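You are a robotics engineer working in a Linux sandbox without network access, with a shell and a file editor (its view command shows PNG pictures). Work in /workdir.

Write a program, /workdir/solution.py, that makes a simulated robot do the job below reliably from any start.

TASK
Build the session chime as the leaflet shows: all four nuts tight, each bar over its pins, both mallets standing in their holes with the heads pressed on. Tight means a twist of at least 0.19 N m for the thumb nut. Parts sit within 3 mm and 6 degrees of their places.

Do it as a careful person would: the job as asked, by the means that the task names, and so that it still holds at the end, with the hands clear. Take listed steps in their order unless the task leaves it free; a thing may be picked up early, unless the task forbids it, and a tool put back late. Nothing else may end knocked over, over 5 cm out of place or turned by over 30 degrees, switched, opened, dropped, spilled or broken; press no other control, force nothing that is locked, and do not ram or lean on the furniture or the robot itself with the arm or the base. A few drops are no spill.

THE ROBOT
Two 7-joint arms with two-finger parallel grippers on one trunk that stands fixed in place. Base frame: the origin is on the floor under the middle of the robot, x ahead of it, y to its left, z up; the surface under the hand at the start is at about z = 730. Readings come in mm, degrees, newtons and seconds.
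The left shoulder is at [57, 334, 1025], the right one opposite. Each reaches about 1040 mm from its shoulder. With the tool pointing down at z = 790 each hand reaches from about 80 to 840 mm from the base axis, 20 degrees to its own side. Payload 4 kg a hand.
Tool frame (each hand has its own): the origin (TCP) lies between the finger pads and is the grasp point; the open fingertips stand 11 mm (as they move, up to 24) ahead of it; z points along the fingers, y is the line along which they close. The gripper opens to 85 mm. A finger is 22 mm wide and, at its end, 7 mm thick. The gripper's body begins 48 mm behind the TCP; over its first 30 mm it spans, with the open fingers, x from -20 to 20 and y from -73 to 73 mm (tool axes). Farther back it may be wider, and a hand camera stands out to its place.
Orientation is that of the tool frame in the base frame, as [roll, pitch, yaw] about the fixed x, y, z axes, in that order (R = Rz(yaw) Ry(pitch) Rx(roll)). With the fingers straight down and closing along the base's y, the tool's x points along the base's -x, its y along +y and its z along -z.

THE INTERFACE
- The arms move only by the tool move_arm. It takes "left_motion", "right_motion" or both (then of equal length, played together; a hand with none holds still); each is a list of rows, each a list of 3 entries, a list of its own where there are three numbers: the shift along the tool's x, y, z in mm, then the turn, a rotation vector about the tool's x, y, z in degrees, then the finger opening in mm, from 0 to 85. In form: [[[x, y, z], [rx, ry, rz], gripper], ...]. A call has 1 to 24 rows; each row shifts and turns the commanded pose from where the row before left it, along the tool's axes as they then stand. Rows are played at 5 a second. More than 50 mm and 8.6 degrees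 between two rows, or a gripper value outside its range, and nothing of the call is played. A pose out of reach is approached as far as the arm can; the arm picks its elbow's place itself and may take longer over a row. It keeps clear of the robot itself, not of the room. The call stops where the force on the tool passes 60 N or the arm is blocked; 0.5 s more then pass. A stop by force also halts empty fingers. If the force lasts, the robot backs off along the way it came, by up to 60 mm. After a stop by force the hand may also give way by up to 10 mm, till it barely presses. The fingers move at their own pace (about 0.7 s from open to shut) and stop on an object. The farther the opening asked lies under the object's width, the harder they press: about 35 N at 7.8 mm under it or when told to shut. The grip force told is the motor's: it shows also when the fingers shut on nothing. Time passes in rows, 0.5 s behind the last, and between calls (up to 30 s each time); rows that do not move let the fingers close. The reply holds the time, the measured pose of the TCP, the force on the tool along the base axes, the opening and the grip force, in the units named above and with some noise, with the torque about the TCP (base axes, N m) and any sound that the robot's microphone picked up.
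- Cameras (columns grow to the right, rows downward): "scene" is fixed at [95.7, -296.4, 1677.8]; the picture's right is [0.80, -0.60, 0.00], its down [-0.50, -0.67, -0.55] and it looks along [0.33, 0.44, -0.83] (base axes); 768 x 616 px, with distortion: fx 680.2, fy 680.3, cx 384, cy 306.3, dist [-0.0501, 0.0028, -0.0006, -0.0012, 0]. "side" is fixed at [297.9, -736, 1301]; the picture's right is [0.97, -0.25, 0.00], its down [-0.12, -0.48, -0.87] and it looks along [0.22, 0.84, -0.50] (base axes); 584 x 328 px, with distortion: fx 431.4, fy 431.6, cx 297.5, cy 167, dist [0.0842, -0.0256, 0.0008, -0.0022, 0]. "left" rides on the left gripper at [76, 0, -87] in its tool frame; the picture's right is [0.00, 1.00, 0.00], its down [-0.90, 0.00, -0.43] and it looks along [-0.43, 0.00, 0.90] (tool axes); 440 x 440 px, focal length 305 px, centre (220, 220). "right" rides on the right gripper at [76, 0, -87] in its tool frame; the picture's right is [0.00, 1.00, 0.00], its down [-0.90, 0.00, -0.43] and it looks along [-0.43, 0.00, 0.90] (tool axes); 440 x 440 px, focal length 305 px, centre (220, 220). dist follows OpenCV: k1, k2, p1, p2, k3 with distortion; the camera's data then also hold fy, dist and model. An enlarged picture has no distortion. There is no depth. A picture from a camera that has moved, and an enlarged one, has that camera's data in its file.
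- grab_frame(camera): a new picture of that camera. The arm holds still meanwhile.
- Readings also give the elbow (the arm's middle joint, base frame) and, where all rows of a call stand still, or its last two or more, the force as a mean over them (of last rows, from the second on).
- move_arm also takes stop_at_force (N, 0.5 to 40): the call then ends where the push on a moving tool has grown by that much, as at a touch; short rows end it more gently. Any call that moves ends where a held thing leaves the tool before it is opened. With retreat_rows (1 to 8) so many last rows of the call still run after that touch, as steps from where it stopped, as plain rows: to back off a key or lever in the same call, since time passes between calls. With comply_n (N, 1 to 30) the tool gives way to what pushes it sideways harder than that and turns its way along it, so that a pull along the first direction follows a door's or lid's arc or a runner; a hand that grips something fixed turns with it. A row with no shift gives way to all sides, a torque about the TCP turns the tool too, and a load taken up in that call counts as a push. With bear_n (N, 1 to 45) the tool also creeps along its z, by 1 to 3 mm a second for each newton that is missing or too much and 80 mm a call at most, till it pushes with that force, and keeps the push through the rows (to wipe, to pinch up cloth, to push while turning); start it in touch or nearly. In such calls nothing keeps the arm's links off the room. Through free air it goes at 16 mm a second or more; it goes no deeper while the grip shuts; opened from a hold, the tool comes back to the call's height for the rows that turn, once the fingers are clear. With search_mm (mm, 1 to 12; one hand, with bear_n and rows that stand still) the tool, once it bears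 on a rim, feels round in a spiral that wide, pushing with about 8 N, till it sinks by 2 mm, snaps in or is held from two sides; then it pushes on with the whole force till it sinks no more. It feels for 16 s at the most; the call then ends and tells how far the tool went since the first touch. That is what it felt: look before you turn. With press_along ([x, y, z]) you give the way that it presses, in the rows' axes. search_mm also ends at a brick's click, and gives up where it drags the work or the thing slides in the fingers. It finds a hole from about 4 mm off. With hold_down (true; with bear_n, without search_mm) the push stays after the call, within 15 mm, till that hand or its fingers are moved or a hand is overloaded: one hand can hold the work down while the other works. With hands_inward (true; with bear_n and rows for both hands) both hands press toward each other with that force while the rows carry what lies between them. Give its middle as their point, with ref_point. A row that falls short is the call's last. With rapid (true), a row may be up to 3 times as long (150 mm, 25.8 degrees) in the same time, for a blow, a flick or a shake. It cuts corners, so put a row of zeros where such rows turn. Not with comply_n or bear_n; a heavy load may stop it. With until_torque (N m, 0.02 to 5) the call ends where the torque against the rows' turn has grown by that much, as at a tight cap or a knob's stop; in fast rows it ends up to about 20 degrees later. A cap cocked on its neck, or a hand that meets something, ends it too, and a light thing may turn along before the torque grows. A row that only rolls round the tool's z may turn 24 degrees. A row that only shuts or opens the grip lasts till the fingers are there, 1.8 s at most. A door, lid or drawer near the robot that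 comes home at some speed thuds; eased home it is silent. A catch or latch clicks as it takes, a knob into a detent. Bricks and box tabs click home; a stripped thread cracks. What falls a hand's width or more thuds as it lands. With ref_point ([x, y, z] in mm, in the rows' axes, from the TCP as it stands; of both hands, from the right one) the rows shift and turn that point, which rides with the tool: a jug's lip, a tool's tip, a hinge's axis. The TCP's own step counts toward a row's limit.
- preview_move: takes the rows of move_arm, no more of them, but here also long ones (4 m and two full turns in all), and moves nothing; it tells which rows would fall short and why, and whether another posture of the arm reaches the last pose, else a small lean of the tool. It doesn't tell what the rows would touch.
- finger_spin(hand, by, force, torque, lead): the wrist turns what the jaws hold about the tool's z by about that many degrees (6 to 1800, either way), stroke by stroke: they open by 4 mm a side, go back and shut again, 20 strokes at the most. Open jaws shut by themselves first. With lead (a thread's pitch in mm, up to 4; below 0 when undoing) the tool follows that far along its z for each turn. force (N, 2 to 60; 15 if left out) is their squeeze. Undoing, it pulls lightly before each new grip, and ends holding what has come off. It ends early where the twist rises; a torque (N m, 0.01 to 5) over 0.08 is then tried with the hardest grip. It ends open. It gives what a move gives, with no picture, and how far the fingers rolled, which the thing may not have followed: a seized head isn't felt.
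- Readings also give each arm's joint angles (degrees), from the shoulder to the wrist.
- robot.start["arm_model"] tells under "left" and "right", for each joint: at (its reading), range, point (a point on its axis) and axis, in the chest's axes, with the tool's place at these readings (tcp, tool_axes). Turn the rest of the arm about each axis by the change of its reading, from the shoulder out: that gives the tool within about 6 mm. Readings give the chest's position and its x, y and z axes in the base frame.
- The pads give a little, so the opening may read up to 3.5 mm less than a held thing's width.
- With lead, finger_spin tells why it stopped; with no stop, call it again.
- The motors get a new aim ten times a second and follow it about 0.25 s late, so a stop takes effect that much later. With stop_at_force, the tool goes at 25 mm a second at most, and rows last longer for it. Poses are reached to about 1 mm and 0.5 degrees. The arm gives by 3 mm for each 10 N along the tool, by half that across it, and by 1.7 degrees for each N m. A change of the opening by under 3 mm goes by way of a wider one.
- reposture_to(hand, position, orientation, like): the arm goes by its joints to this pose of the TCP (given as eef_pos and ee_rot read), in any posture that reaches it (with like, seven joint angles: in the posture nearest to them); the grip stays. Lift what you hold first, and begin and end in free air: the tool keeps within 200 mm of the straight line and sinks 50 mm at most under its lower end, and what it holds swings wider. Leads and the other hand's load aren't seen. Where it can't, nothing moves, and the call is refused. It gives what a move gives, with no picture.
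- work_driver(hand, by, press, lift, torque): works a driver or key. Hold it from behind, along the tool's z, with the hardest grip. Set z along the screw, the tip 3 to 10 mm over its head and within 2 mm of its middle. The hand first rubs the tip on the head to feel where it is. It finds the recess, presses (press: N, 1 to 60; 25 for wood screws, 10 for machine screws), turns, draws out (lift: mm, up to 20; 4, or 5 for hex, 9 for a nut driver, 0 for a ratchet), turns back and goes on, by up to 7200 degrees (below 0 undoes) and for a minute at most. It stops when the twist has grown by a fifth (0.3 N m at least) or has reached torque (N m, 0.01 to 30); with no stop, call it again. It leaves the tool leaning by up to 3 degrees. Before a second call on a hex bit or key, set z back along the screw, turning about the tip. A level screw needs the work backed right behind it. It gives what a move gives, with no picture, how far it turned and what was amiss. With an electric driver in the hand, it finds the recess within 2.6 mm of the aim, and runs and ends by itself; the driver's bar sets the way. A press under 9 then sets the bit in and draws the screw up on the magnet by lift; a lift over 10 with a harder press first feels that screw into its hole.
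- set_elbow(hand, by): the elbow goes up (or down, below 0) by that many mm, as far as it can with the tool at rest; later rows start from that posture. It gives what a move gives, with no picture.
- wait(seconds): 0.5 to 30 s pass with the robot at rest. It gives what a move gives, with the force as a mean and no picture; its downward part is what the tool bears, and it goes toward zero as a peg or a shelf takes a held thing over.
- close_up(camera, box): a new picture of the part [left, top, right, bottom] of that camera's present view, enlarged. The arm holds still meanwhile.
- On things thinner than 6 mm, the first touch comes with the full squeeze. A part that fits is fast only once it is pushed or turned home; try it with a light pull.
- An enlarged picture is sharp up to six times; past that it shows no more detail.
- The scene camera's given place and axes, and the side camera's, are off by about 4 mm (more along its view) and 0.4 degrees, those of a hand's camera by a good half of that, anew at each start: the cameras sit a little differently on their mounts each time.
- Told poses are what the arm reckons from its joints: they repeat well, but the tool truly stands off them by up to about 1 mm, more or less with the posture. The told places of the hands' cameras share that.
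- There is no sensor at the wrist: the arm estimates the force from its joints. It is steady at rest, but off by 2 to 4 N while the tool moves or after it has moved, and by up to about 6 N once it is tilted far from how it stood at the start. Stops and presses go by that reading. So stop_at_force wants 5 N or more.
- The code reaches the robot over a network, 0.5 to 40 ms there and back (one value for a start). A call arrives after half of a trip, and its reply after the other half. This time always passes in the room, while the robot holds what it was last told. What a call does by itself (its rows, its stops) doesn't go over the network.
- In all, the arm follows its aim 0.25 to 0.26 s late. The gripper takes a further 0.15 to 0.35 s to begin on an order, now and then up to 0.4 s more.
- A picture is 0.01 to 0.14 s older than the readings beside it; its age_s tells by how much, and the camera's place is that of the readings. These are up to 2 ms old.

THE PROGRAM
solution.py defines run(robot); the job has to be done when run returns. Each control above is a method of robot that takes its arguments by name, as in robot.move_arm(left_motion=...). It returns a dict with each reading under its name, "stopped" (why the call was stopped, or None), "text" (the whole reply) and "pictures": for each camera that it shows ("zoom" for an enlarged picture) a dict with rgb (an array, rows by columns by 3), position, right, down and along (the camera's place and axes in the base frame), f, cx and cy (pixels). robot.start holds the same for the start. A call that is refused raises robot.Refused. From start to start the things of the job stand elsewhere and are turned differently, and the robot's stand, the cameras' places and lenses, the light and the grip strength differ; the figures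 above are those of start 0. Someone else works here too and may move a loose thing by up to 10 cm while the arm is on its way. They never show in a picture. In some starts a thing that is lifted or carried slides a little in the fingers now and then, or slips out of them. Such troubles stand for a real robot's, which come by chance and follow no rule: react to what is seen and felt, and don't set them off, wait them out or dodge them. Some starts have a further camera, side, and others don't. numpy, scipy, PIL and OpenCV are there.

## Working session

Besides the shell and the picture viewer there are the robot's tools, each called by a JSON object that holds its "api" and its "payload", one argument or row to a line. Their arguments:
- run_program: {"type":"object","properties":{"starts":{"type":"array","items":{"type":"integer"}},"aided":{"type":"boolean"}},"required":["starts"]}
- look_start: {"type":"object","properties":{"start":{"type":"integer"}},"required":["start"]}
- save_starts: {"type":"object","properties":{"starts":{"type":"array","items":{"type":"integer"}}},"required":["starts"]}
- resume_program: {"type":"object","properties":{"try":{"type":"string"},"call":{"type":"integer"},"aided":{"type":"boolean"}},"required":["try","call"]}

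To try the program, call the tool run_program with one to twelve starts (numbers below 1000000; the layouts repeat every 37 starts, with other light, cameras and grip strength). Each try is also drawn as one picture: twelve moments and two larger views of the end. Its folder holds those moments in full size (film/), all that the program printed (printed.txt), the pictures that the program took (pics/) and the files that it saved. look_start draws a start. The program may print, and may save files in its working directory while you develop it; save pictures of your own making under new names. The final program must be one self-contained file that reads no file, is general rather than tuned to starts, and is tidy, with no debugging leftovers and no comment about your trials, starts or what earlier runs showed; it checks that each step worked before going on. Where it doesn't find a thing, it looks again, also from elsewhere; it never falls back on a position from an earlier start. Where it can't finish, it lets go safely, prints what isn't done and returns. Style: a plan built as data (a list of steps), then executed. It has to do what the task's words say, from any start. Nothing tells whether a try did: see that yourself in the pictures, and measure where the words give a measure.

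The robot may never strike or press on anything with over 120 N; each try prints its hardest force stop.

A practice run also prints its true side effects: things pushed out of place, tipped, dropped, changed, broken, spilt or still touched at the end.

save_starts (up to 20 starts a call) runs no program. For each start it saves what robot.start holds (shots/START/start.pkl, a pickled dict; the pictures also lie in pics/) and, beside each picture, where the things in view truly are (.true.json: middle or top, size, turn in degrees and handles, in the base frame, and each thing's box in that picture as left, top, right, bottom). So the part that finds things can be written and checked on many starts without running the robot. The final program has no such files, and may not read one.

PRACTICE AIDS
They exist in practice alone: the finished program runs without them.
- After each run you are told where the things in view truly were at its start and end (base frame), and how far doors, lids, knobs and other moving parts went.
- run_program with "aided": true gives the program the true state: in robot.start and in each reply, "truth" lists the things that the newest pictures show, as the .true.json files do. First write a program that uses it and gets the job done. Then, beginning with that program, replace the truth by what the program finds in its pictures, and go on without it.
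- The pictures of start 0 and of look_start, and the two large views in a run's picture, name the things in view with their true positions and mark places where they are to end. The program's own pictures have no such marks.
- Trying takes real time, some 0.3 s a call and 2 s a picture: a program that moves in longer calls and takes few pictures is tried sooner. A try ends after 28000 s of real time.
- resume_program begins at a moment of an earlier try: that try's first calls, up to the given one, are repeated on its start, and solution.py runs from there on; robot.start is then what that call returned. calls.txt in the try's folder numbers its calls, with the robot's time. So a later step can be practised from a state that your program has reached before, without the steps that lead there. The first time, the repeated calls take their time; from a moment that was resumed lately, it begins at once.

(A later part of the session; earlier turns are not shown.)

```bash
cd /workdir && ls . src runs && wc -l src/* && cat src/a_core.py
```

```text
.:
ba.py
cal.pkl
dv.py
exp0.py
m2.py
mont.py
pics
pk.py
runs
shots
solution.py
src
start0
t1.py
t2.py
t3.py
t4.py
t5.py
t6.py
t7.py
t8.py
t9.py
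topv.py
tr.py
v

runs:
002_start0
003_start0
004_start0
005_start0
006_start0
007_start0
008_start0
008_start6
009_start1
009_start11
009_start14
009_start17
009_start18
009_start3
009_start4
009_start5
009_start7
009_start8

src:
a_core.py
b_vision.py
c_parts.py
dev.py
x_collect.py
  258 src/a_core.py
  242 src/b_vision.py
  109 src/c_parts.py
   22 src/dev.py
   24 src/x_collect.py
  655 total
"""Builds the session chime: rails, thumb nuts, bars, mallet sticks and heads.

Lengths are in mm, angles in degrees, poses are 4 x 4 matrices in the base frame.
"""
import itertools

import cv2
import numpy as np
from scipy import ndimage
from scipy.spatial.transform import Rotation


class Trouble(Exception):
    """A step did not work out; it may be tried again."""


def note(*words):
    print(*words)


# ---------------------------------------------------------------- geometry

def vec(*values):
    return np.array(values, float)


UP = vec(0, 0, 1)


def unit(v):
    return v / np.maximum(np.linalg.norm(v, axis=-1, keepdims=True), 1e-9)


def rot(vector):
    return cv2.Rodrigues(np.radians(np.asarray(vector, float)))[0]


def rotvec(R):
    return Rotation.from_matrix(R).as_rotvec(degrees=True)


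def frame(position=(0, 0, 0), R=np.eye(3)):
    T = np.eye(4)
    T[:3, :3], T[:3, 3] = R, position
    return T


def flat(x, y, z, yaw=0.0):
    return frame((x, y, z), rot((0, 0, yaw)))


def inv(T):
    return frame(-T[:3, :3].T @ T[:3, 3], T[:3, :3].T)


def apply(T, points):
    return np.asarray(points, float) @ T[:3, :3].T + T[:3, 3]


def shifted(T, shift):
    return frame(T[:3, 3] + shift, T[:3, :3])


def heading(v):
    return np.degrees(np.arctan2(v[1], v[0]))


def direction(angle):
    return vec(np.cos(np.radians(angle)), np.sin(np.radians(angle)), 0)


def wrap(angle, period=360.0):
    return (angle + period / 2) % period - period / 2


def angle_between(a, b):
    return np.degrees(np.arccos(np.clip(unit(a) @ unit(b), -1, 1)))


def swing(a, b):
    """The shortest turn that takes direction a to direction b, as a rotation vector."""
    return unit(np.cross(a, b)) * angle_between(a, b)


def tool_rotation(yaw, tilt=(0, 0, 0)):
    """Fingers down with the camera toward yaw, then tilted by a level rotation vector."""
    return rot(tilt) @ rot((0, 0, yaw)) @ np.diag([1.0, -1.0, -1.0])


def yaw_and_tilt(R):
    tilt = swing(-UP, R[:, 2])
    return heading((rot(tilt).T @ R)[:, 0]), tilt


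def lean(toward, angle):
    """The tilt that swings the fingers from straight down toward a heading."""
    return angle * direction(toward - 90)


# ---------------------------------------------------------------- arms

ROW_SHIFT, ROW_TURN, CALL_ROWS = 40.0, 8.3, 24
STILL = [0.0, 0.0, 0.0]
WRIST_TO_TCP, ARM_SPAN = 309.5, 722.0


def fingertip(opening):
    """How far the fingertips stand ahead of the TCP."""
    return 24.0 - 57.0 * (0.998 - np.sqrt(1 - (opening / 114.0 - 0.087) ** 2))


class Arm:
    def __init__(self, robot, name):
        self.robot, self.name = robot, name
        start = robot.start
        model = start["arm_model"][name]
        chest = frame(start["chest position"], np.array(start["chest axes"]).T)
        self.points = apply(chest, model["point"])
        self.axes = unit(np.array(model["axis"]) @ chest[:3, :3].T)
        self.zero, self.limits = np.array(model["at"]), np.array(model["range"])
        self.shoulder = self.points[1]
        self.side = 1 if name == "left" else -1
        self.read(start)
        self.zero_pose = self.pose.copy()
        self.aim = self.pose.copy()
        self.opening = 85.0
        self.told_mount = inv(self.pose) @ camera_frame(start["pictures"][name])
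        self.focal = start["pictures"][name]["f"]
        self.mount_error = np.eye(4)

    def read(self, reply):
        get = lambda key: np.array(reply[f"{self.name}_{key}"], float)
        self.pose = frame(get("eef_pos"), Rotation.from_euler("xyz", get("ee_rot"), degrees=True).as_matrix())
        self.joints, self.force, self.moment = get("joint angles"), get("ft_force"), get("moment")
        self.width, self.elbow = float(get("grip_width")), get("elbow")
        self.stopped, self.text = reply["stopped"], reply["text"]

    @property
    def position(self):
        return self.pose[:3, 3]

    def forward(self, joints):
        """The tool's pose, and each joint's point and axis, at the given angles."""
        T, points, axes = np.eye(4), [], []
        for point, axis, turn in zip(self.points, self.axes, joints - self.zero):
            points.append(apply(T, point))
            axes.append(T[:3, :3] @ axis)
            R = rot(axis * turn)
            T = T @ frame(point - R @ point, R)
        return T @ self.zero_pose, np.array(points), np.array(axes)

    def follow(self, poses, joints=None):
        """The joint angles after following the poses with the least joint motion."""
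        joints = np.array(self.joints if joints is None else joints)
        for pose in poses:
            for _ in range(3):
                T, points, axes = self.forward(joints)
                J = np.vstack([np.cross(axes, T[:3, 3] - points).T / 300, axes.T])
                error = np.r_[(pose[:3, 3] - T[:3, 3]) / 300, np.radians(rotvec(pose[:3, :3] @ T[:3, :3].T))]
                joints += np.degrees(J.T @ np.linalg.solve(J @ J.T + 2e-3 * np.eye(6), error))
        return joints

    def stretch(self, pose):
        return np.linalg.norm(apply(pose, (0, 0, -WRIST_TO_TCP)) - self.shoulder)

    def reaches(self, pose, margin=0.0):
        return 270 < self.stretch(pose) < ARM_SPAN - margin

    def azimuth(self, point):
        return heading(point - self.shoulder)

    def twist(self, pose):
        """The tool's yaw counted from the middle of the last joint's range."""
        return wrap(yaw_and_tilt(pose[:3, :3])[0] - self.azimuth(pose[:3, 3]) + 22 * self.side)

    def path(self, start, goal, step=ROW_SHIFT):
        """Poses on the straight line to the goal; the wrist turns through the middle of its range."""
        (yaw0, tilt0), (yaw1, tilt1) = yaw_and_tilt(start[:3, :3]), yaw_and_tilt(goal[:3, :3])
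        turn = wrap(yaw1 - yaw0)
        expected = self.twist(goal) - self.twist(start)
        turn += 360 * round((expected - turn) / 360) if abs(turn) > 10 else 0
        shift = goal[:3, 3] - start[:3, 3]
        count = int(np.ceil(max(1e-3, np.linalg.norm(shift) / step,
                                np.hypot(turn, np.linalg.norm(tilt1 - tilt0)) / (ROW_TURN - 0.3))))
        return [frame(start[:3, 3] + s * shift, tool_rotation(yaw0 + s * turn, tilt0 + s * (tilt1 - tilt0)))
                for s in np.arange(1, count + 1) / count]

    def rows(self, poses):
        rows, last = [], self.aim
        for pose in poses:
            step = inv(last) @ pose
            rows.append([step[:3, 3].tolist(), rotvec(step[:3, :3]).tolist(), float(self.opening)])
            last = pose
        return rows

    def play(self, poses, **options):
        """Sends the poses as rows; False if the motion was stopped on the way."""
        for first in range(0, len(poses), CALL_ROWS):
            part = poses[first:first + CALL_ROWS]
            self.read(self.robot.move_arm(**{f"{self.name}_motion": self.rows(part)}, **options))
            self.aim = part[-1]
            off = inv(self.aim) @ self.pose
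            trace(self, options)
            if self.stopped or "bear_n" in options or "comply_n" in options:
                self.aim = self.pose.copy()
            elif np.linalg.norm(off[:3, 3]) > 8 or np.linalg.norm(rotvec(off[:3, :3])) > 3:
                self.aim = self.pose.copy()
                return False
            if self.stopped:
                return False
        return True

    def route(self, goals, step=ROW_SHIFT):
        poses, last = [], self.aim
        for goal in goals:
            poses += self.path(last, goal, step)
            last = goal
        return poses

    def go(self, *goals, opening=None, step=ROW_SHIFT, rest=1):
        if opening is not None:
            self.opening = opening
        if not self.play(self.route(goals, step) + [goals[-1]] * rest):
            raise Trouble(f"the {self.name} arm did not get there ({self.stopped or 'out of reach'})")

    def grip(self, opening):
        self.opening = opening
        self.play([self.aim])

    def call(self, control, **arguments):
        self.read(getattr(self.robot, control)(hand=self.name, **arguments))
        self.aim = self.pose.copy()
        trace(self, control)

    def camera(self, pose=None):
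        return (self.pose if pose is None else pose) @ self.told_mount @ self.mount_error

    def look(self, points=None, margin=8.0):
        """A picture from the hand's camera, enlarged round the points if any are given."""
        box = None
        if points is not None:
            seen = apply(inv(self.camera()), np.atleast_2d(points))
            depth = np.maximum(seen[:, 2:], 20)
            pixels = np.clip(220 + self.focal * seen[:, :2] / depth, 0, 440)
            low, high = pixels.min(0), pixels.max(0)
            half = int(np.clip((high - low).max() / 2 + self.focal * margin / depth.mean(), 37, 220))
            u, v = np.clip(np.round((low + high) / 2).astype(int), half, 440 - half).tolist()
            box = [u - half, v - half, u + half, v + half] if half < 200 else None
        if box:
            picture = self.robot.close_up(camera=self.name, box=box)["pictures"]["zoom"]
        else:
            picture = self.robot.grab_frame(camera=self.name)["pictures"][self.name]
        return View(picture, self)


def camera_frame(picture):
    R = np.column_stack([picture["right"], picture["down"], picture["along"]])
    return frame(picture["position"], Rotation.from_matrix(R).as_matrix())
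```

```bash
cd /workdir && cat src/b_vision.py src/c_parts.py
```

```text
# ---------------------------------------------------------------- pictures

class View:
    """One picture of a hand's camera, with what is needed to measure in it."""

    def __init__(self, picture, arm):
        self.picture, self.rgb, self.arm = picture, picture["rgb"], arm
        self.f, self.centre = picture["f"], vec(picture["cx"], picture["cy"]) - 0.5
        self.tool = frame(arm.position, camera_frame(picture)[:3, :3] @ arm.told_mount[:3, :3].T)
        self.told, self.opening = self.tool @ arm.told_mount, arm.width
        self.tone = np.log(self.rgb.astype(np.float32) + 14)
        self.slopes = {}
        self.masks = {}

    @property
    def camera(self):
        return self.told @ self.arm.mount_error

    def project(self, points, camera=None):
        seen = apply(inv(self.camera if camera is None else camera), points)
        return self.centre + self.f * seen[..., :2] / np.maximum(seen[..., 2:], 5)

    def rays(self, pixels):
        flat_rays = (np.asarray(pixels, float) - self.centre) / self.f
        return np.concatenate([flat_rays, np.ones_like(flat_rays[..., :1])], -1) @ self.camera[:3, :3].T

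    def on_level(self, pixels, z):
        rays, eye = self.rays(pixels), self.camera[:3, 3]
        return eye + rays * (z - eye[2]) / np.minimum(rays[..., 2:], -1e-3)

    def scale(self, point):
        """Pixels to a millimetre at that point."""
        return self.f / max(apply(inv(self.camera), point)[2], 20)

    def clear(self):
        """Where the picture is not covered by the hand's own fingers."""
        if "hand" not in self.masks:
            mask = np.ones(self.rgb.shape[:2], np.uint8)
            for solid in finger_solids(self.opening):
                self.blank(mask, apply(self.tool, solid))
            mask[:2], mask[-2:], mask[:, :2], mask[:, -2:] = 0, 0, 0, 0
            self.masks["hand"] = mask
        return self.masks["hand"]

    def blank(self, mask, points):
        hull = cv2.convexHull(np.clip(self.project(points), -9000, 9000).astype(np.int32))
        cv2.fillConvexPoly(mask, hull, 0)

    def sees(self, pixels):
        return sample(self.clear(), pixels, cv2.INTER_NEAREST) > 0

    def edge_strength(self, pixels, normals, signs, blur):
        """How sharply the colour steps across each pixel along its normal.

        Where signs is 1, only a step to a lighter tone counts.
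        """
        blur = round(blur, 1)
        if blur not in self.slopes:
            smooth = cv2.GaussianBlur(self.tone, (0, 0), blur)
            self.slopes[blur] = [cv2.Sobel(smooth, cv2.CV_32F, *order, scale=0.32 * np.hypot(blur, 0.9))
                                 for order in ((1, 0), (0, 1))]
        gx, gy = (sample(slope, pixels) for slope in self.slopes[blur])
        nx, ny = normals[..., :1], normals[..., 1:]
        across, along = gx * nx + gy * ny, gy * nx - gx * ny
        size = lambda g: np.sqrt((g ** 2).mean(-1) + 3 * g.var(-1))
        strength = np.maximum(size(across) - 0.7 * size(along), 0)
        return strength * ((signs == 0) | (across.sum(-1) > 0))


def sample(image, pixels, way=cv2.INTER_LINEAR):
    pixels = np.asarray(pixels, np.float32)
    shape, count = pixels.shape[:-1], pixels.size // 2
    grid = np.zeros((count // 1024 + 1, 1024, 2), np.float32)
    grid.reshape(-1, 2)[:count] = pixels.reshape(-1, 2)
    values = cv2.remap(image, grid, None, way, borderMode=cv2.BORDER_CONSTANT)
    return values.reshape(-1, *image.shape[2:])[:count].reshape(shape + image.shape[2:])


def corners(xs, ys, zs):
    return np.array(list(itertools.product(xs, ys, zs)), float)


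def finger_solids(opening):
    """Convex pieces, a little oversize, that enclose the gripper as its camera sees it."""
    tip, half = fingertip(opening), opening / 2
    solids = [corners((-22, 22), (-45, 45), (-70, -44))]
    for side in (-1, 1):
        y = lambda *values: [side * (half + v) for v in values]
        solids.append(corners((-12, 12), y(-1, 8), (tip + 1.5, tip - 40)))
        solids.append(corners((-9, 9), y(0, 16), (tip - 6, tip - 45)))
        solids.append(np.vstack([corners((-15, 15), y(0, 27), (tip - 37, tip - 58)),
                                 corners((-21, 21), (side * 8, side * 75), (-50, -70))]))
    return solids


# ---------------------------------------------------------------- edge models
# A model is a function of the eye's place in the part's frame. It returns the part's visible
# edges, one row for each sample: point, direction across the edge, sign and weight.

def edge_rows(points, across, sign, weight):
    rows = np.empty((len(points), 8))
    rows[:, :3], rows[:, 3:6], rows[:, 6], rows[:, 7] = points, across, sign, weight
    return rows


def line(a, b, sign=0, weight=1.0, gap=4.0):
    a, b = np.asarray(a, float), np.asarray(b, float)
    count = max(2, int(np.linalg.norm(b - a) / gap))
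    return edge_rows(a + np.outer((np.arange(count) + 0.5) / count, b - a), unit(b - a), sign, weight)


def ring(x, y, z, radius, sign=0, weight=1.0, count=20):
    """A level circle; with sign 1 it is darker inside, with -1 lighter."""
    t = (np.arange(count) + 0.5) * 2 * np.pi / count
    out = np.column_stack([np.cos(t), np.sin(t), 0 * t])
    return edge_rows(vec(x, y, z) + radius * out, np.cross(UP, out) * (sign or 1), abs(sign), weight)


def near_half(rows, eye):
    centre = rows[:, :3].mean(0)
    out = rows[:, :3] - centre
    return rows[((eye - rows[:, :3]) * out).sum(1) > 0.25 * np.linalg.norm(out[0]) * np.linalg.norm((eye - centre)[:2])]


def flanks(x, y, z0, z1, radius, eye, sign=0, weight=1.0, gap=2.0):
    """The two outline edges of an upright cylinder."""
    toward = (eye - (x, y, 0))[:2]
    distance = np.linalg.norm(toward)
    if distance < 3 * radius:
        return np.empty((0, 8))
    rows = []
    for side in (-1, 1):
        foot = vec(x, y, 0) + radius * direction(heading(toward) + side * np.degrees(np.arccos(radius / distance)))
        ends = (foot + z0 * UP, foot + z1 * UP)[::side]
        rows.append(line(*ends, sign, weight, gap))
    return np.vstack(rows)


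def outline(x0, x1, y0, y1, z, sign=0, weight=1.0, gap=4.0):
    points = [(x0, y0, z), (x1, y0, z), (x1, y1, z), (x0, y1, z)]
    return np.vstack([line(points[i], points[(i + 1) % 4], sign, weight, gap / (1 + i % 2)) for i in range(4)])


def skirt(x0, x1, y0, y1, z, eye, weight=0.5, gap=4.0):
    """The lower edges of those sides of a block that face the eye."""
    rows = outline(x0, x1, y0, y1, z, 0, weight, gap)
    out, sight = np.cross(rows[:, 3:6], UP), unit(eye - rows[:, :3])
    return rows[(out * sight).sum(1) > 0.12]


# ---------------------------------------------------------------- fitting

def nudged(pose, change):
    return pose @ frame(change[:3], rot(change[3:]))


def visible_edges(view, model, pose, hidden=()):
    """The model's samples in the picture: rows, pixels and the normals there."""
    rows = model(apply(inv(pose), view.camera[:3, 3]))
    points = apply(pose, rows[:, :3])
    pixels = view.project(points)
    tangents = unit(view.project(points + 0.2 * rows[:, 3:6] @ pose[:3, :3].T) - pixels)
    mask = view.clear()
    if len(hidden):
        mask = mask.copy()
        for solid in hidden:
            view.blank(mask, solid)
    keep = sample(mask, pixels, cv2.INTER_NEAREST) > 0
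    return rows[keep], pixels[keep], np.column_stack([-tangents[keep, 1], tangents[keep, 0]])


def saturate(strength):
    return strength ** 2 / (strength ** 2 + 0.09 ** 2)


def pixel_motion(view, pose, points):
    """How the points' pixels move with each of the pose's six freedoms."""
    base = view.project(apply(pose, points))
    return np.stack([(view.project(apply(nudged(pose, 0.01 * e), points)) - base) / 0.01 for e in np.eye(6)], -1)


def sweep(views, model, pose, spans, step, hidden=()):
    """The best pose on a grid of shifts and turns; spans gives the reach of each freedom."""
    size = np.abs(model(vec(0, 0, 1000))[:, :3]).max()
    steps = [step] * 3 + [np.degrees(step / size)] * 3
    grid = np.array(list(itertools.product(*[np.arange(-round(span / s), round(span / s) + 1) * s
                                             for span, s in zip(spans, steps)])))
    total = np.zeros(len(grid))
    for view in views:
        rows, pixels, normals = visible_edges(view, model, pose, hidden)
        if len(rows) < 4:
            continue
        some = slice(None, None, max(1, len(rows) * len(grid) // 400000))
        rows, pixels, normals = rows[some], pixels[some], normals[some]
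        moved = pixels + np.einsum("nak,gk->gna", pixel_motion(view, pose, rows[:, :3]), grid)
        blur = np.clip(0.45 * step * view.scale(pose[:3, 3]), 0.8, 4)
        total += saturate(view.edge_strength(moved, normals, rows[:, 6], blur)) @ rows[:, 7] * some.step
    return nudged(pose, grid[np.argmax(total)])


def edge_offsets(view, rows, pixels, normals, reach):
    """How far along its normal the picture's edge lies from each sample, and how clear it is."""
    steps = np.arange(-np.ceil(2 * reach) - 1, np.ceil(2 * reach) + 2) / 2
    tangents = np.column_stack([normals[:, 1], -normals[:, 0]])
    spots = pixels[:, None] + steps[:, None] * normals[:, None]
    profile = sum(view.edge_strength(spots + k * tangents[:, None], normals[:, None], rows[:, 6:7], 0.9)
                  for k in (-1, 0, 1)) / 3
    left, middle, right = profile[:, :-2], profile[:, 1:-1], profile[:, 2:]
    merit = np.sqrt(middle) * (middle >= left) * (middle > right) * np.exp(-(steps[1:-1] / reach) ** 2)
    best = (np.arange(len(rows)), merit.argmax(1))
    bend = np.minimum(left[best] - 2 * middle[best] + right[best], -1e-9)
    offsets = steps[1:-1][best[1]] + np.clip(0.25 * (left[best] - right[best]) / bend, -0.3, 0.3)
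    return offsets, saturate(middle[best]) * (merit[best] > 0)


def refine(views, model, pose, loose, reach=1.5, hidden=()):
    """Moves the pose till the model's edges lie on those in the pictures.

    loose tells how far each freedom may plausibly be off. Returns the pose and the share
    of the visible edges that were found where the model has them.
    """
    loose, change, share = np.maximum(np.asarray(loose, float), 1e-4), np.zeros(6), 0.0
    for width in reach * vec(1, 1, 0.6, 0.4, 0.3, 0.3):
        H, g = np.diag(loose ** -2), -change * loose ** -2
        found = count = 0.0
        for view in views:
            now = nudged(pose, change)
            rows, pixels, normals = visible_edges(view, model, now, hidden)
            if len(rows) < 4:
                continue
            span = max(1.6, width * view.scale(now[:3, 3]))
            offsets, clarity = edge_offsets(view, rows, pixels, normals, span)
            J = np.einsum("nak,na->nk", pixel_motion(view, now, rows[:, :3]), normals)
            weights = rows[:, 7] * clarity / (1 + (offsets / (0.5 * span)) ** 2)
            H, g = H + (J.T * weights) @ J, g + (J.T * weights) @ offsets
            found += (rows[:, 7] * clarity * (np.abs(offsets) < 0.7 * span)).sum()
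            count += rows[:, 7].sum()
        change += np.linalg.solve(H, g)
        share = found / max(count, 25)
    return nudged(pose, change), share


# ---------------------------------------------------------------- the kit
# Each part's frame lies in the middle of its top face, x along its length.

BOX_HEIGHT, STUD_HEIGHT = 36.0, 20.0
STUDS = [(x, side * y) for side in (1, -1) for x, y in ((-164.3, 43.4), (127.2, 27.8))]
MALLET_HOLES = [(168.4, 30.0), (168.4, -30.0)]
RAIL_HEIGHT, RAIL_HOLE, FELT, PIN_PITCH, PIN_HEIGHT = 12.0, 146.0, 1.5, 36.0, 15.0
BAR_HEIGHT, RACK_HEIGHT = 6.0, 14.0
BAR_HUES = {"red": 0, "orange": 22, "yellow": 50, "green": 130, "blue": 220, "purple": 272, "pink": 332}
BAR_LENGTHS = {colour: 150.0 - 7 * i for i, colour in enumerate(BAR_HUES)}
NUT_HEIGHT, HEAD_HEIGHT = 15.0, 22.0
STICK_LENGTH, TENON, STAND_HEIGHT, STICK_FOOT = 147.0, 12.0, 31.0, 6.0
PAD_OPENING = 40.0


def stud_edges(x, y, eye, lowest=2.0):
    return np.vstack([ring(x, y, STUD_HEIGHT, 2.0, count=14), flanks(x, y, lowest, STUD_HEIGHT - 2, 3.05, eye)])


def box_edges(eye):
    rim = outline(-186.2, 186.2, -61.7, 61.7, -0.5, weight=0.6)
    far = (np.cross(rim[:, 3:6], UP) * (eye - rim[:, :3])).sum(1) < 0
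    rim[~far, 7] = 0.15
    rows = [rim, outline(-144.2, 106.9, -15.9, 15.9, 0, weight=0.1),
            skirt(-186.2, 186.2, -61.7, 61.7, 0.5 - BOX_HEIGHT, eye, 0.15)]
    rows += [ring(x, y, 0, 6.7, 1, count=28) for x, y in MALLET_HOLES]
    return np.vstack(rows + [stud_edges(x, y, eye) for x, y in STUDS])


def rail_edges(eye):
    rows = [outline(-160, 160, -9.9, 9.9, 0, weight=0.7), outline(-124, 124, -5, 5, FELT, 1),
            skirt(-160, 160, -9.9, 9.9, -RAIL_HEIGHT, eye, 0.3)]
    rows += [ring(x, 0, 0, 3.4, 1) for x in (-RAIL_HOLE, RAIL_HOLE)]
    for x in PIN_PITCH * np.arange(-3, 4):
        rows += [ring(x, 0, PIN_HEIGHT + 0.3, 1.2, weight=0.6, count=10), flanks(x, 0, 3, 11, 2.5, eye),
                 near_half(ring(x, 0, FELT, 2.5, count=12), eye)]
    return np.vstack(rows)


def bar_edges(length):
    def edges(eye):
        x = length / 2
        return np.vstack([outline(-x, x, -11, 11, 0), skirt(-x, x, -11, 11, -BAR_HEIGHT, eye, 0.3)]
                         + [ring(side * 0.2765 * length, 0, 0, 3.25, 1) for side in (-1, 1)])
    return edges


def nut_edges(eye):
    return np.vstack([ring(0, 0, 0, 11.8, count=36), ring(0, 0, 0, 3.3, 1, 1.5),
                      near_half(ring(0, 0, -10, 12.5, weight=0.5, count=36), eye),
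                      flanks(0, 0, -9, -1, 12.5, eye, weight=0.5)])


def head_edges(eye):
    return np.vstack([ring(0, 0, 0, 11.5, count=36), flanks(0, 0, -14, -5, 12.0, eye, gap=1.5),
                      near_half(ring(0, 0, -18, 11.8, weight=0.5, count=36), eye)])


def stick_edges(eye):
    return np.vstack([ring(0, 0, 0, 2.0, count=14), flanks(0, 0, -11, -3, 3.0, eye),
                      ring(0, 0, -TENON, 4.45, weight=0.5), flanks(0, 0, -70, -16, 4.45, eye, gap=3),
                      near_half(ring(0, 0, -74.4, 5.45, count=24), eye), flanks(0, 0, -116, -78, 5.45, eye, gap=3)])


def pad_edges(eye):
    """The light side faces of the finger pads, in the tool's frame, at PAD_OPENING."""
    rows = []
    for side in (-1, 1):
        rows += [line((11, side * y, -13), (11, side * y, 18), gap=1.5) for y in (21.68, 26.64)]
        rows += [line((11, side * 22, z), (11, side * 26.3, z), gap=0.6) for z in (-14.15, 19.7)]
    return np.vstack(rows)


# ---------------------------------------------------------------- the hand camera's mount

def fit_mount(arm, pad_view, box_views, box):
    """Corrects the camera's mount by the pads and by views of the box; returns the box's pose."""
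    pad_view.masks["hand"] = np.pad(np.ones((434, 434), np.uint8), 3)
    loose = np.r_[[2.5] * 3, [0.25] * 3, 8, 8, 3, 0.02, 0.02, 3]
    change = np.zeros(12)
    start = sweep([pad_view], pad_edges, pad_view.tool, (4, 4, 4, 0, 0, 0), 0.5)
    change[:3] = pad_view.told[:3, :3].T @ (pad_view.tool - start)[:3, 3]
    for width in (2.0, 1.5, 1.0, 0.7, 0.5, 0.4, 0.4):
        arm.mount_error = nudged(np.eye(4), change[:6])
        H, g = np.diag(loose ** -2), -change * loose ** -2
        for view in [pad_view] + box_views:
            on_pads = view is pad_view
            pose = view.tool if on_pads else nudged(box, change[6:])
            rows, pixels, normals = visible_edges(view, pad_edges if on_pads else box_edges, pose)
            if len(rows) < 20:
                continue
            scale = view.scale(apply(pose, rows[:, :3].mean(0)))
            span = max(1.6, width * scale * (0.4 if on_pads else 1))
            offsets, clarity = edge_offsets(view, rows, pixels, normals, span)
            J = np.einsum("nak,na->nk", pixel_motion(view, pose, rows[:, :3]), normals)
            points = apply(pose, rows[:, :3])
            by_camera = np.stack([((view.project(points, nudged(view.camera, 0.01 * e)) - pixels) * normals).sum(1)
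                                  for e in np.eye(6)], 1) / 0.01
            J = np.hstack([by_camera, 0 * J if on_pads else J, by_camera])
            weights = rows[:, 7] * clarity / (1 + (offsets / (0.5 * span)) ** 2)
            A, b = (J.T * weights) @ J, (J.T * weights) @ offsets
            wobble = np.r_[[0.1] * 3, [0.01] * 3] if on_pads else np.r_[[0.3] * 3, [0.05] * 3]
            share = A[:12, 12:] @ np.linalg.inv(A[12:, 12:] + np.diag(wobble ** -2))
            H, g = H + A[:12, :12] - share @ A[12:, :12], g + b[:12] - share @ b[12:]
        change += np.linalg.solve(H, g)
    arm.mount_error = nudged(np.eye(4), change[:6])
    return nudged(box, change[6:])
```

```bash
cd /workdir && cat src/dev.py src/x_collect.py dv.py t9.py m2.py pk.py
```

```text
import pickle, time as _time
_LOG=open('log.txt','w'); _T0=_time.time(); _N=[0]
def log(*a):
    print(*a,file=_LOG,flush=True)
def note(*a):
    log('NOTE',*a)
def trace(arm,what):
    y,t=yaw_and_tilt(arm.pose[:3,:3])
    log(f'  #{_N[0]} {arm.name[0]}',np.round(arm.position,1).tolist(),'yaw %.1f tilt %.1f'%(y,np.linalg.norm(t)),'F',arm.force.tolist(),'w',arm.width,'el',np.round(arm.elbow).astype(int).tolist(),'j7 %.0f'%arm.joints[6],what or '',arm.stopped or '')
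class Counted:
    def __init__(s,r): s._r=r; s.start=r.start; s.Refused=r.Refused
    def __getattr__(s,n):
        f=getattr(s._r,n)
        def g(**k):
            _N[0]+=1
            r=f(**k); s.last=r
            return r
        return g
def dump(view,tag):
    pickle.dump(dict(pic=view.picture,tool=view.tool,width=view.width,hand=view.hand,mount=view.told_mount,err=view.mount_error),open(f'v{_N[0]:04d}_{tag}.pkl','wb'))
def dump(view,tag,extra=None):
    pickle.dump(dict(pic=view.picture,tool=view.tool,width=view.opening,hand=view.arm.name,mount=view.arm.told_mount,err=view.arm.mount_error,extra=extra),open(f'v{_N[0]:04d}_{tag}.pkl','wb'))
def aimed(arm,P,yaw,tilt,dist,below=-10):
    R=tool_rotation(yaw,tilt);C=frame((0,0,0),R)@arm.told_mount
    d=C[:3,:3]@unit(vec(0,np.tan(np.radians(below)),1))
    return frame(np.array(P)-d*dist-C[:3,3],R)
def run(robot):
    robot=Counted(robot)
    L,R=Arm(robot,'left'),Arm(robot,'right')
    T={}
    for t in robot.start['truth']: T.setdefault(t['name'],[]).append(t)
    pickle.dump(robot.start['truth'],open('truth.pkl','wb'))
    for a in (L,R): dump(View(robot.start['pictures'][a.name],a),a.name+'_survey')
    park=lambda a:frame((300,440*a.side,1090),tool_rotation(0))
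    R.go(park(R))
    for a,ys in ((L,(380,120)),(R,(-360,-110))):
        for x,z,tl,y in ((385,1120,12,ys[0]),(600,1100,32,ys[0]),(600,1100,32,ys[1]),(385,1120,12,ys[1])):
            a.go(frame((x,y,z),tool_rotation(0,lean(0,tl))),rest=2);dump(a.look(),'survey')
        b=T['sound box'][0];B=flat(*b['centre'][:2],766,b['yaw'])
        e=min((-140,145),key=lambda e:a.stretch(frame(apply(B,(e,0,200)),tool_rotation(0)))-(e>0)*150)
        P=apply(B,(e,0,0));az=a.azimuth(P)-22*a.side
        for yaw in (-90,90):
            G=aimed(a,P,az+yaw,(0,0,0),290)
            a.go(G,rest=2,opening=40);dump(a.look(apply(B,[(e+i,j,0) for i in(-45,45) for j in(-62,62)])),'box')
        dump(a.look(apply(a.pose,corners((11,),(-28,28),(-15,21))),4),'fing')
        a.go(shifted(a.aim,(0,0,100)),park(a),opening=85)
import pickle,glob,types,sys,os
import numpy as np
from PIL import Image
from mont import mont
src=''.join(open(f).read() for f in sorted(glob.glob('/workdir/src/[a-c]*_*.py')))
exec(compile(src,'lib','exec'),globals())
ARMS={}
def load(f,cal=False):
    d=pickle.load(open(f,'rb'));key=(os.path.dirname(f),d['hand'])
    a=ARMS.setdefault(key,types.SimpleNamespace(told_mount=d['mount'],mount_error=np.eye(4),name=d['hand']))
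    if cal: a.mount_error=d['err']
    a.width=d['width'];a.position=d['tool'][:3,3];v=View(d['pic'],a);v.read_tool=d['tool'];v.file=f;v.extra=d.get('extra');return v
def loads(run,tag,cal=False): return [load(f,cal) for f in sorted(glob.glob(f'/workdir/runs/{run}/v*_{tag}.pkl'))]
def truth(run):
    T={}
    for t in pickle.load(open(f'/workdir/runs/{run}/truth.pkl','rb')): T.setdefault(t['name'],[]).append(t)
    return T
def rect(v,pose,x0,x1,y0,y1,s,grid=10,gain=1):
    X,Y=np.meshgrid(np.arange(x0,x1,1/s),np.arange(y1,y0,-1/s))
    im=sample(v.rgb,v.project(apply(pose,np.stack([X,Y,0*X],-1))))
    im=np.clip(im*float(gain),0,255).astype('u1').copy()
    if grid:
      for x in range(int(np.ceil(x0/grid))*grid,x1,grid):
        for y in range(int(np.ceil(y0/grid))*grid,y1,grid): cv2.circle(im,(int((x-x0)*s),int((y1-y)*s)),1,(0,255,255),-1)
        if x%(2*grid)==0: cv2.putText(im,str(x),(int((x-x0)*s)-10,10),0,.35,(0,255,0))
      for y in range(int(np.ceil(y0/grid))*grid,y1,grid):
        if y%(2*grid)==0: cv2.putText(im,str(y),(0,int((y1-y)*s)+3),0,.35,(0,255,0))
    return im
def over(v,items,k=1,gain=1):
    im=cv2.resize(np.clip(v.rgb*float(gain),0,255).astype('u1'),None,fx=k,fy=k,interpolation=cv2.INTER_CUBIC)
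    for model,pose in items:
        r,p,n=visible_edges(v,model,pose)
        for q in (p+.5)*k-.5: 
            x,y=np.round(q).astype(int);im[y:y+1+(k>1),x:x+1+(k>1)]=(0,255,255)
    return im
from ba import *
def calib(run):
    b=truth(run)['sound box'][0];B=flat(*b['centre'][:2],766,b['yaw'])
    for f in loads(run,'fing'):
        fit_mount(f.arm,f,[v for v in loads(run,'box')+loads(run,'survey') if v.arm is f.arm],B)
if __name__=='__main__':
  run='009_start7';calib(run);V=loads(run,'survey')
  a=V[8].on_level(vec(73,156),731);b=V[8].on_level(vec(303,156),731);print(a,b,V[7].on_level(vec(177,157),731),V[7].on_level(vec(340,152),731))
  def leaf(D):
    def m(eye):
        u=vec(np.sin(D['t']/100),0,np.cos(D['t']/100));P=lambda y,h:vec(0,y,0)+u*h
        return np.vstack([line(P(-D['w'],0),P(D['w'],0))]+[line(P(s*D['w'],0),P(s*D['w'],260)) for s in(-1,1)])
    return m
  for t in range(40,80,4):
    D=dict(t=t,w=np.linalg.norm(a-b)/2);p=refine(V[2:],leaf(D),frame((a+b)/2),(3,3,1,0,0,1),3);print(t,round(p[1],2),end='; ')
    if t==40 or p[1]>best[0]: best=(p[1],D,p[0])
  P={'l':best[2]};bundle([(v,leaf,'l') for v in V[2:]],P,best[1],['t','w'],mount=False)
  D=best[1];tl=np.degrees(D['t']/100);print(tl)
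  L=P['l']@frame((0,0,0),rot((0,tl,0))@np.array([[0,0,-1],[-1,0,0],[0,1,0.]]))
  import pickle as pk
  S=pk.load(open('shots/7/start.pkl','rb'))['pictures']['scene']
  class Sv:
    rgb=S['rgb']
    def project(s,P):
        d=P-S['position'];a=d@S['along'];x=d@S['right']/a;y=d@S['down']/a;r=x*x+y*y;m=1+S['dist'][0]*r+S['dist'][1]*r*r
        return np.stack([S['cx']+S['f']*x*m,S['cy']+S['f']*y*m],-1)
  ims=[rect(V[8],L,-240,240,-20,380,1.1,20),rect(Sv(),L,-240,240,-20,380,1.1,20)]
  # hand outline in a scene picture
  for s,h in((0,'left'),(2,'right')):
    d=pk.load(open(f'shots/{s}/start.pkl','rb'));S=d['pictures']['scene'];Sv.rgb=S['rgb']
    T=frame(d[h+'_eef_pos'],Rotation.from_euler('xyz',d[h+'_ee_rot'],degrees=True).as_matrix())
    if s==2: ims.append(rect(Sv(),T@frame((0,0,0),np.array([[1,0,0],[0,0,1],[0,-1,0.]])),-140,160,-40,360,1.1,20,1.5))
  d=pk.load(open('shots/7/start.pkl','rb'));S=d['pictures']['side'];Sv.rgb=S['rgb'];h='right'
  T=frame(d[h+'_eef_pos'],Rotation.from_euler('xyz',d[h+'_ee_rot'],degrees=True).as_matrix())
  print(apply(inv(T),S['position']))
  ims.append(rect(Sv(),T@frame((0,0,0),np.array([[1,0,0],[0,0,1],[0,-1,0.]])),-140,160,-40,360,1.1,20,1.5))
  mont(ims,4,'v/a.png')
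import sys,numpy as np
from PIL import Image
from mont import mont
out=sys.argv[1];cols=int(sys.argv[2])
mont([np.array(Image.open(f).convert('RGB')) for f in sys.argv[3:]],cols,out)
import sys,pickle
from mont import mont
out=sys.argv[1];cols=int(sys.argv[2])
mont([pickle.load(open(f,'rb'))['pic']['rgb'] for f in sys.argv[3:]],cols,out)
```

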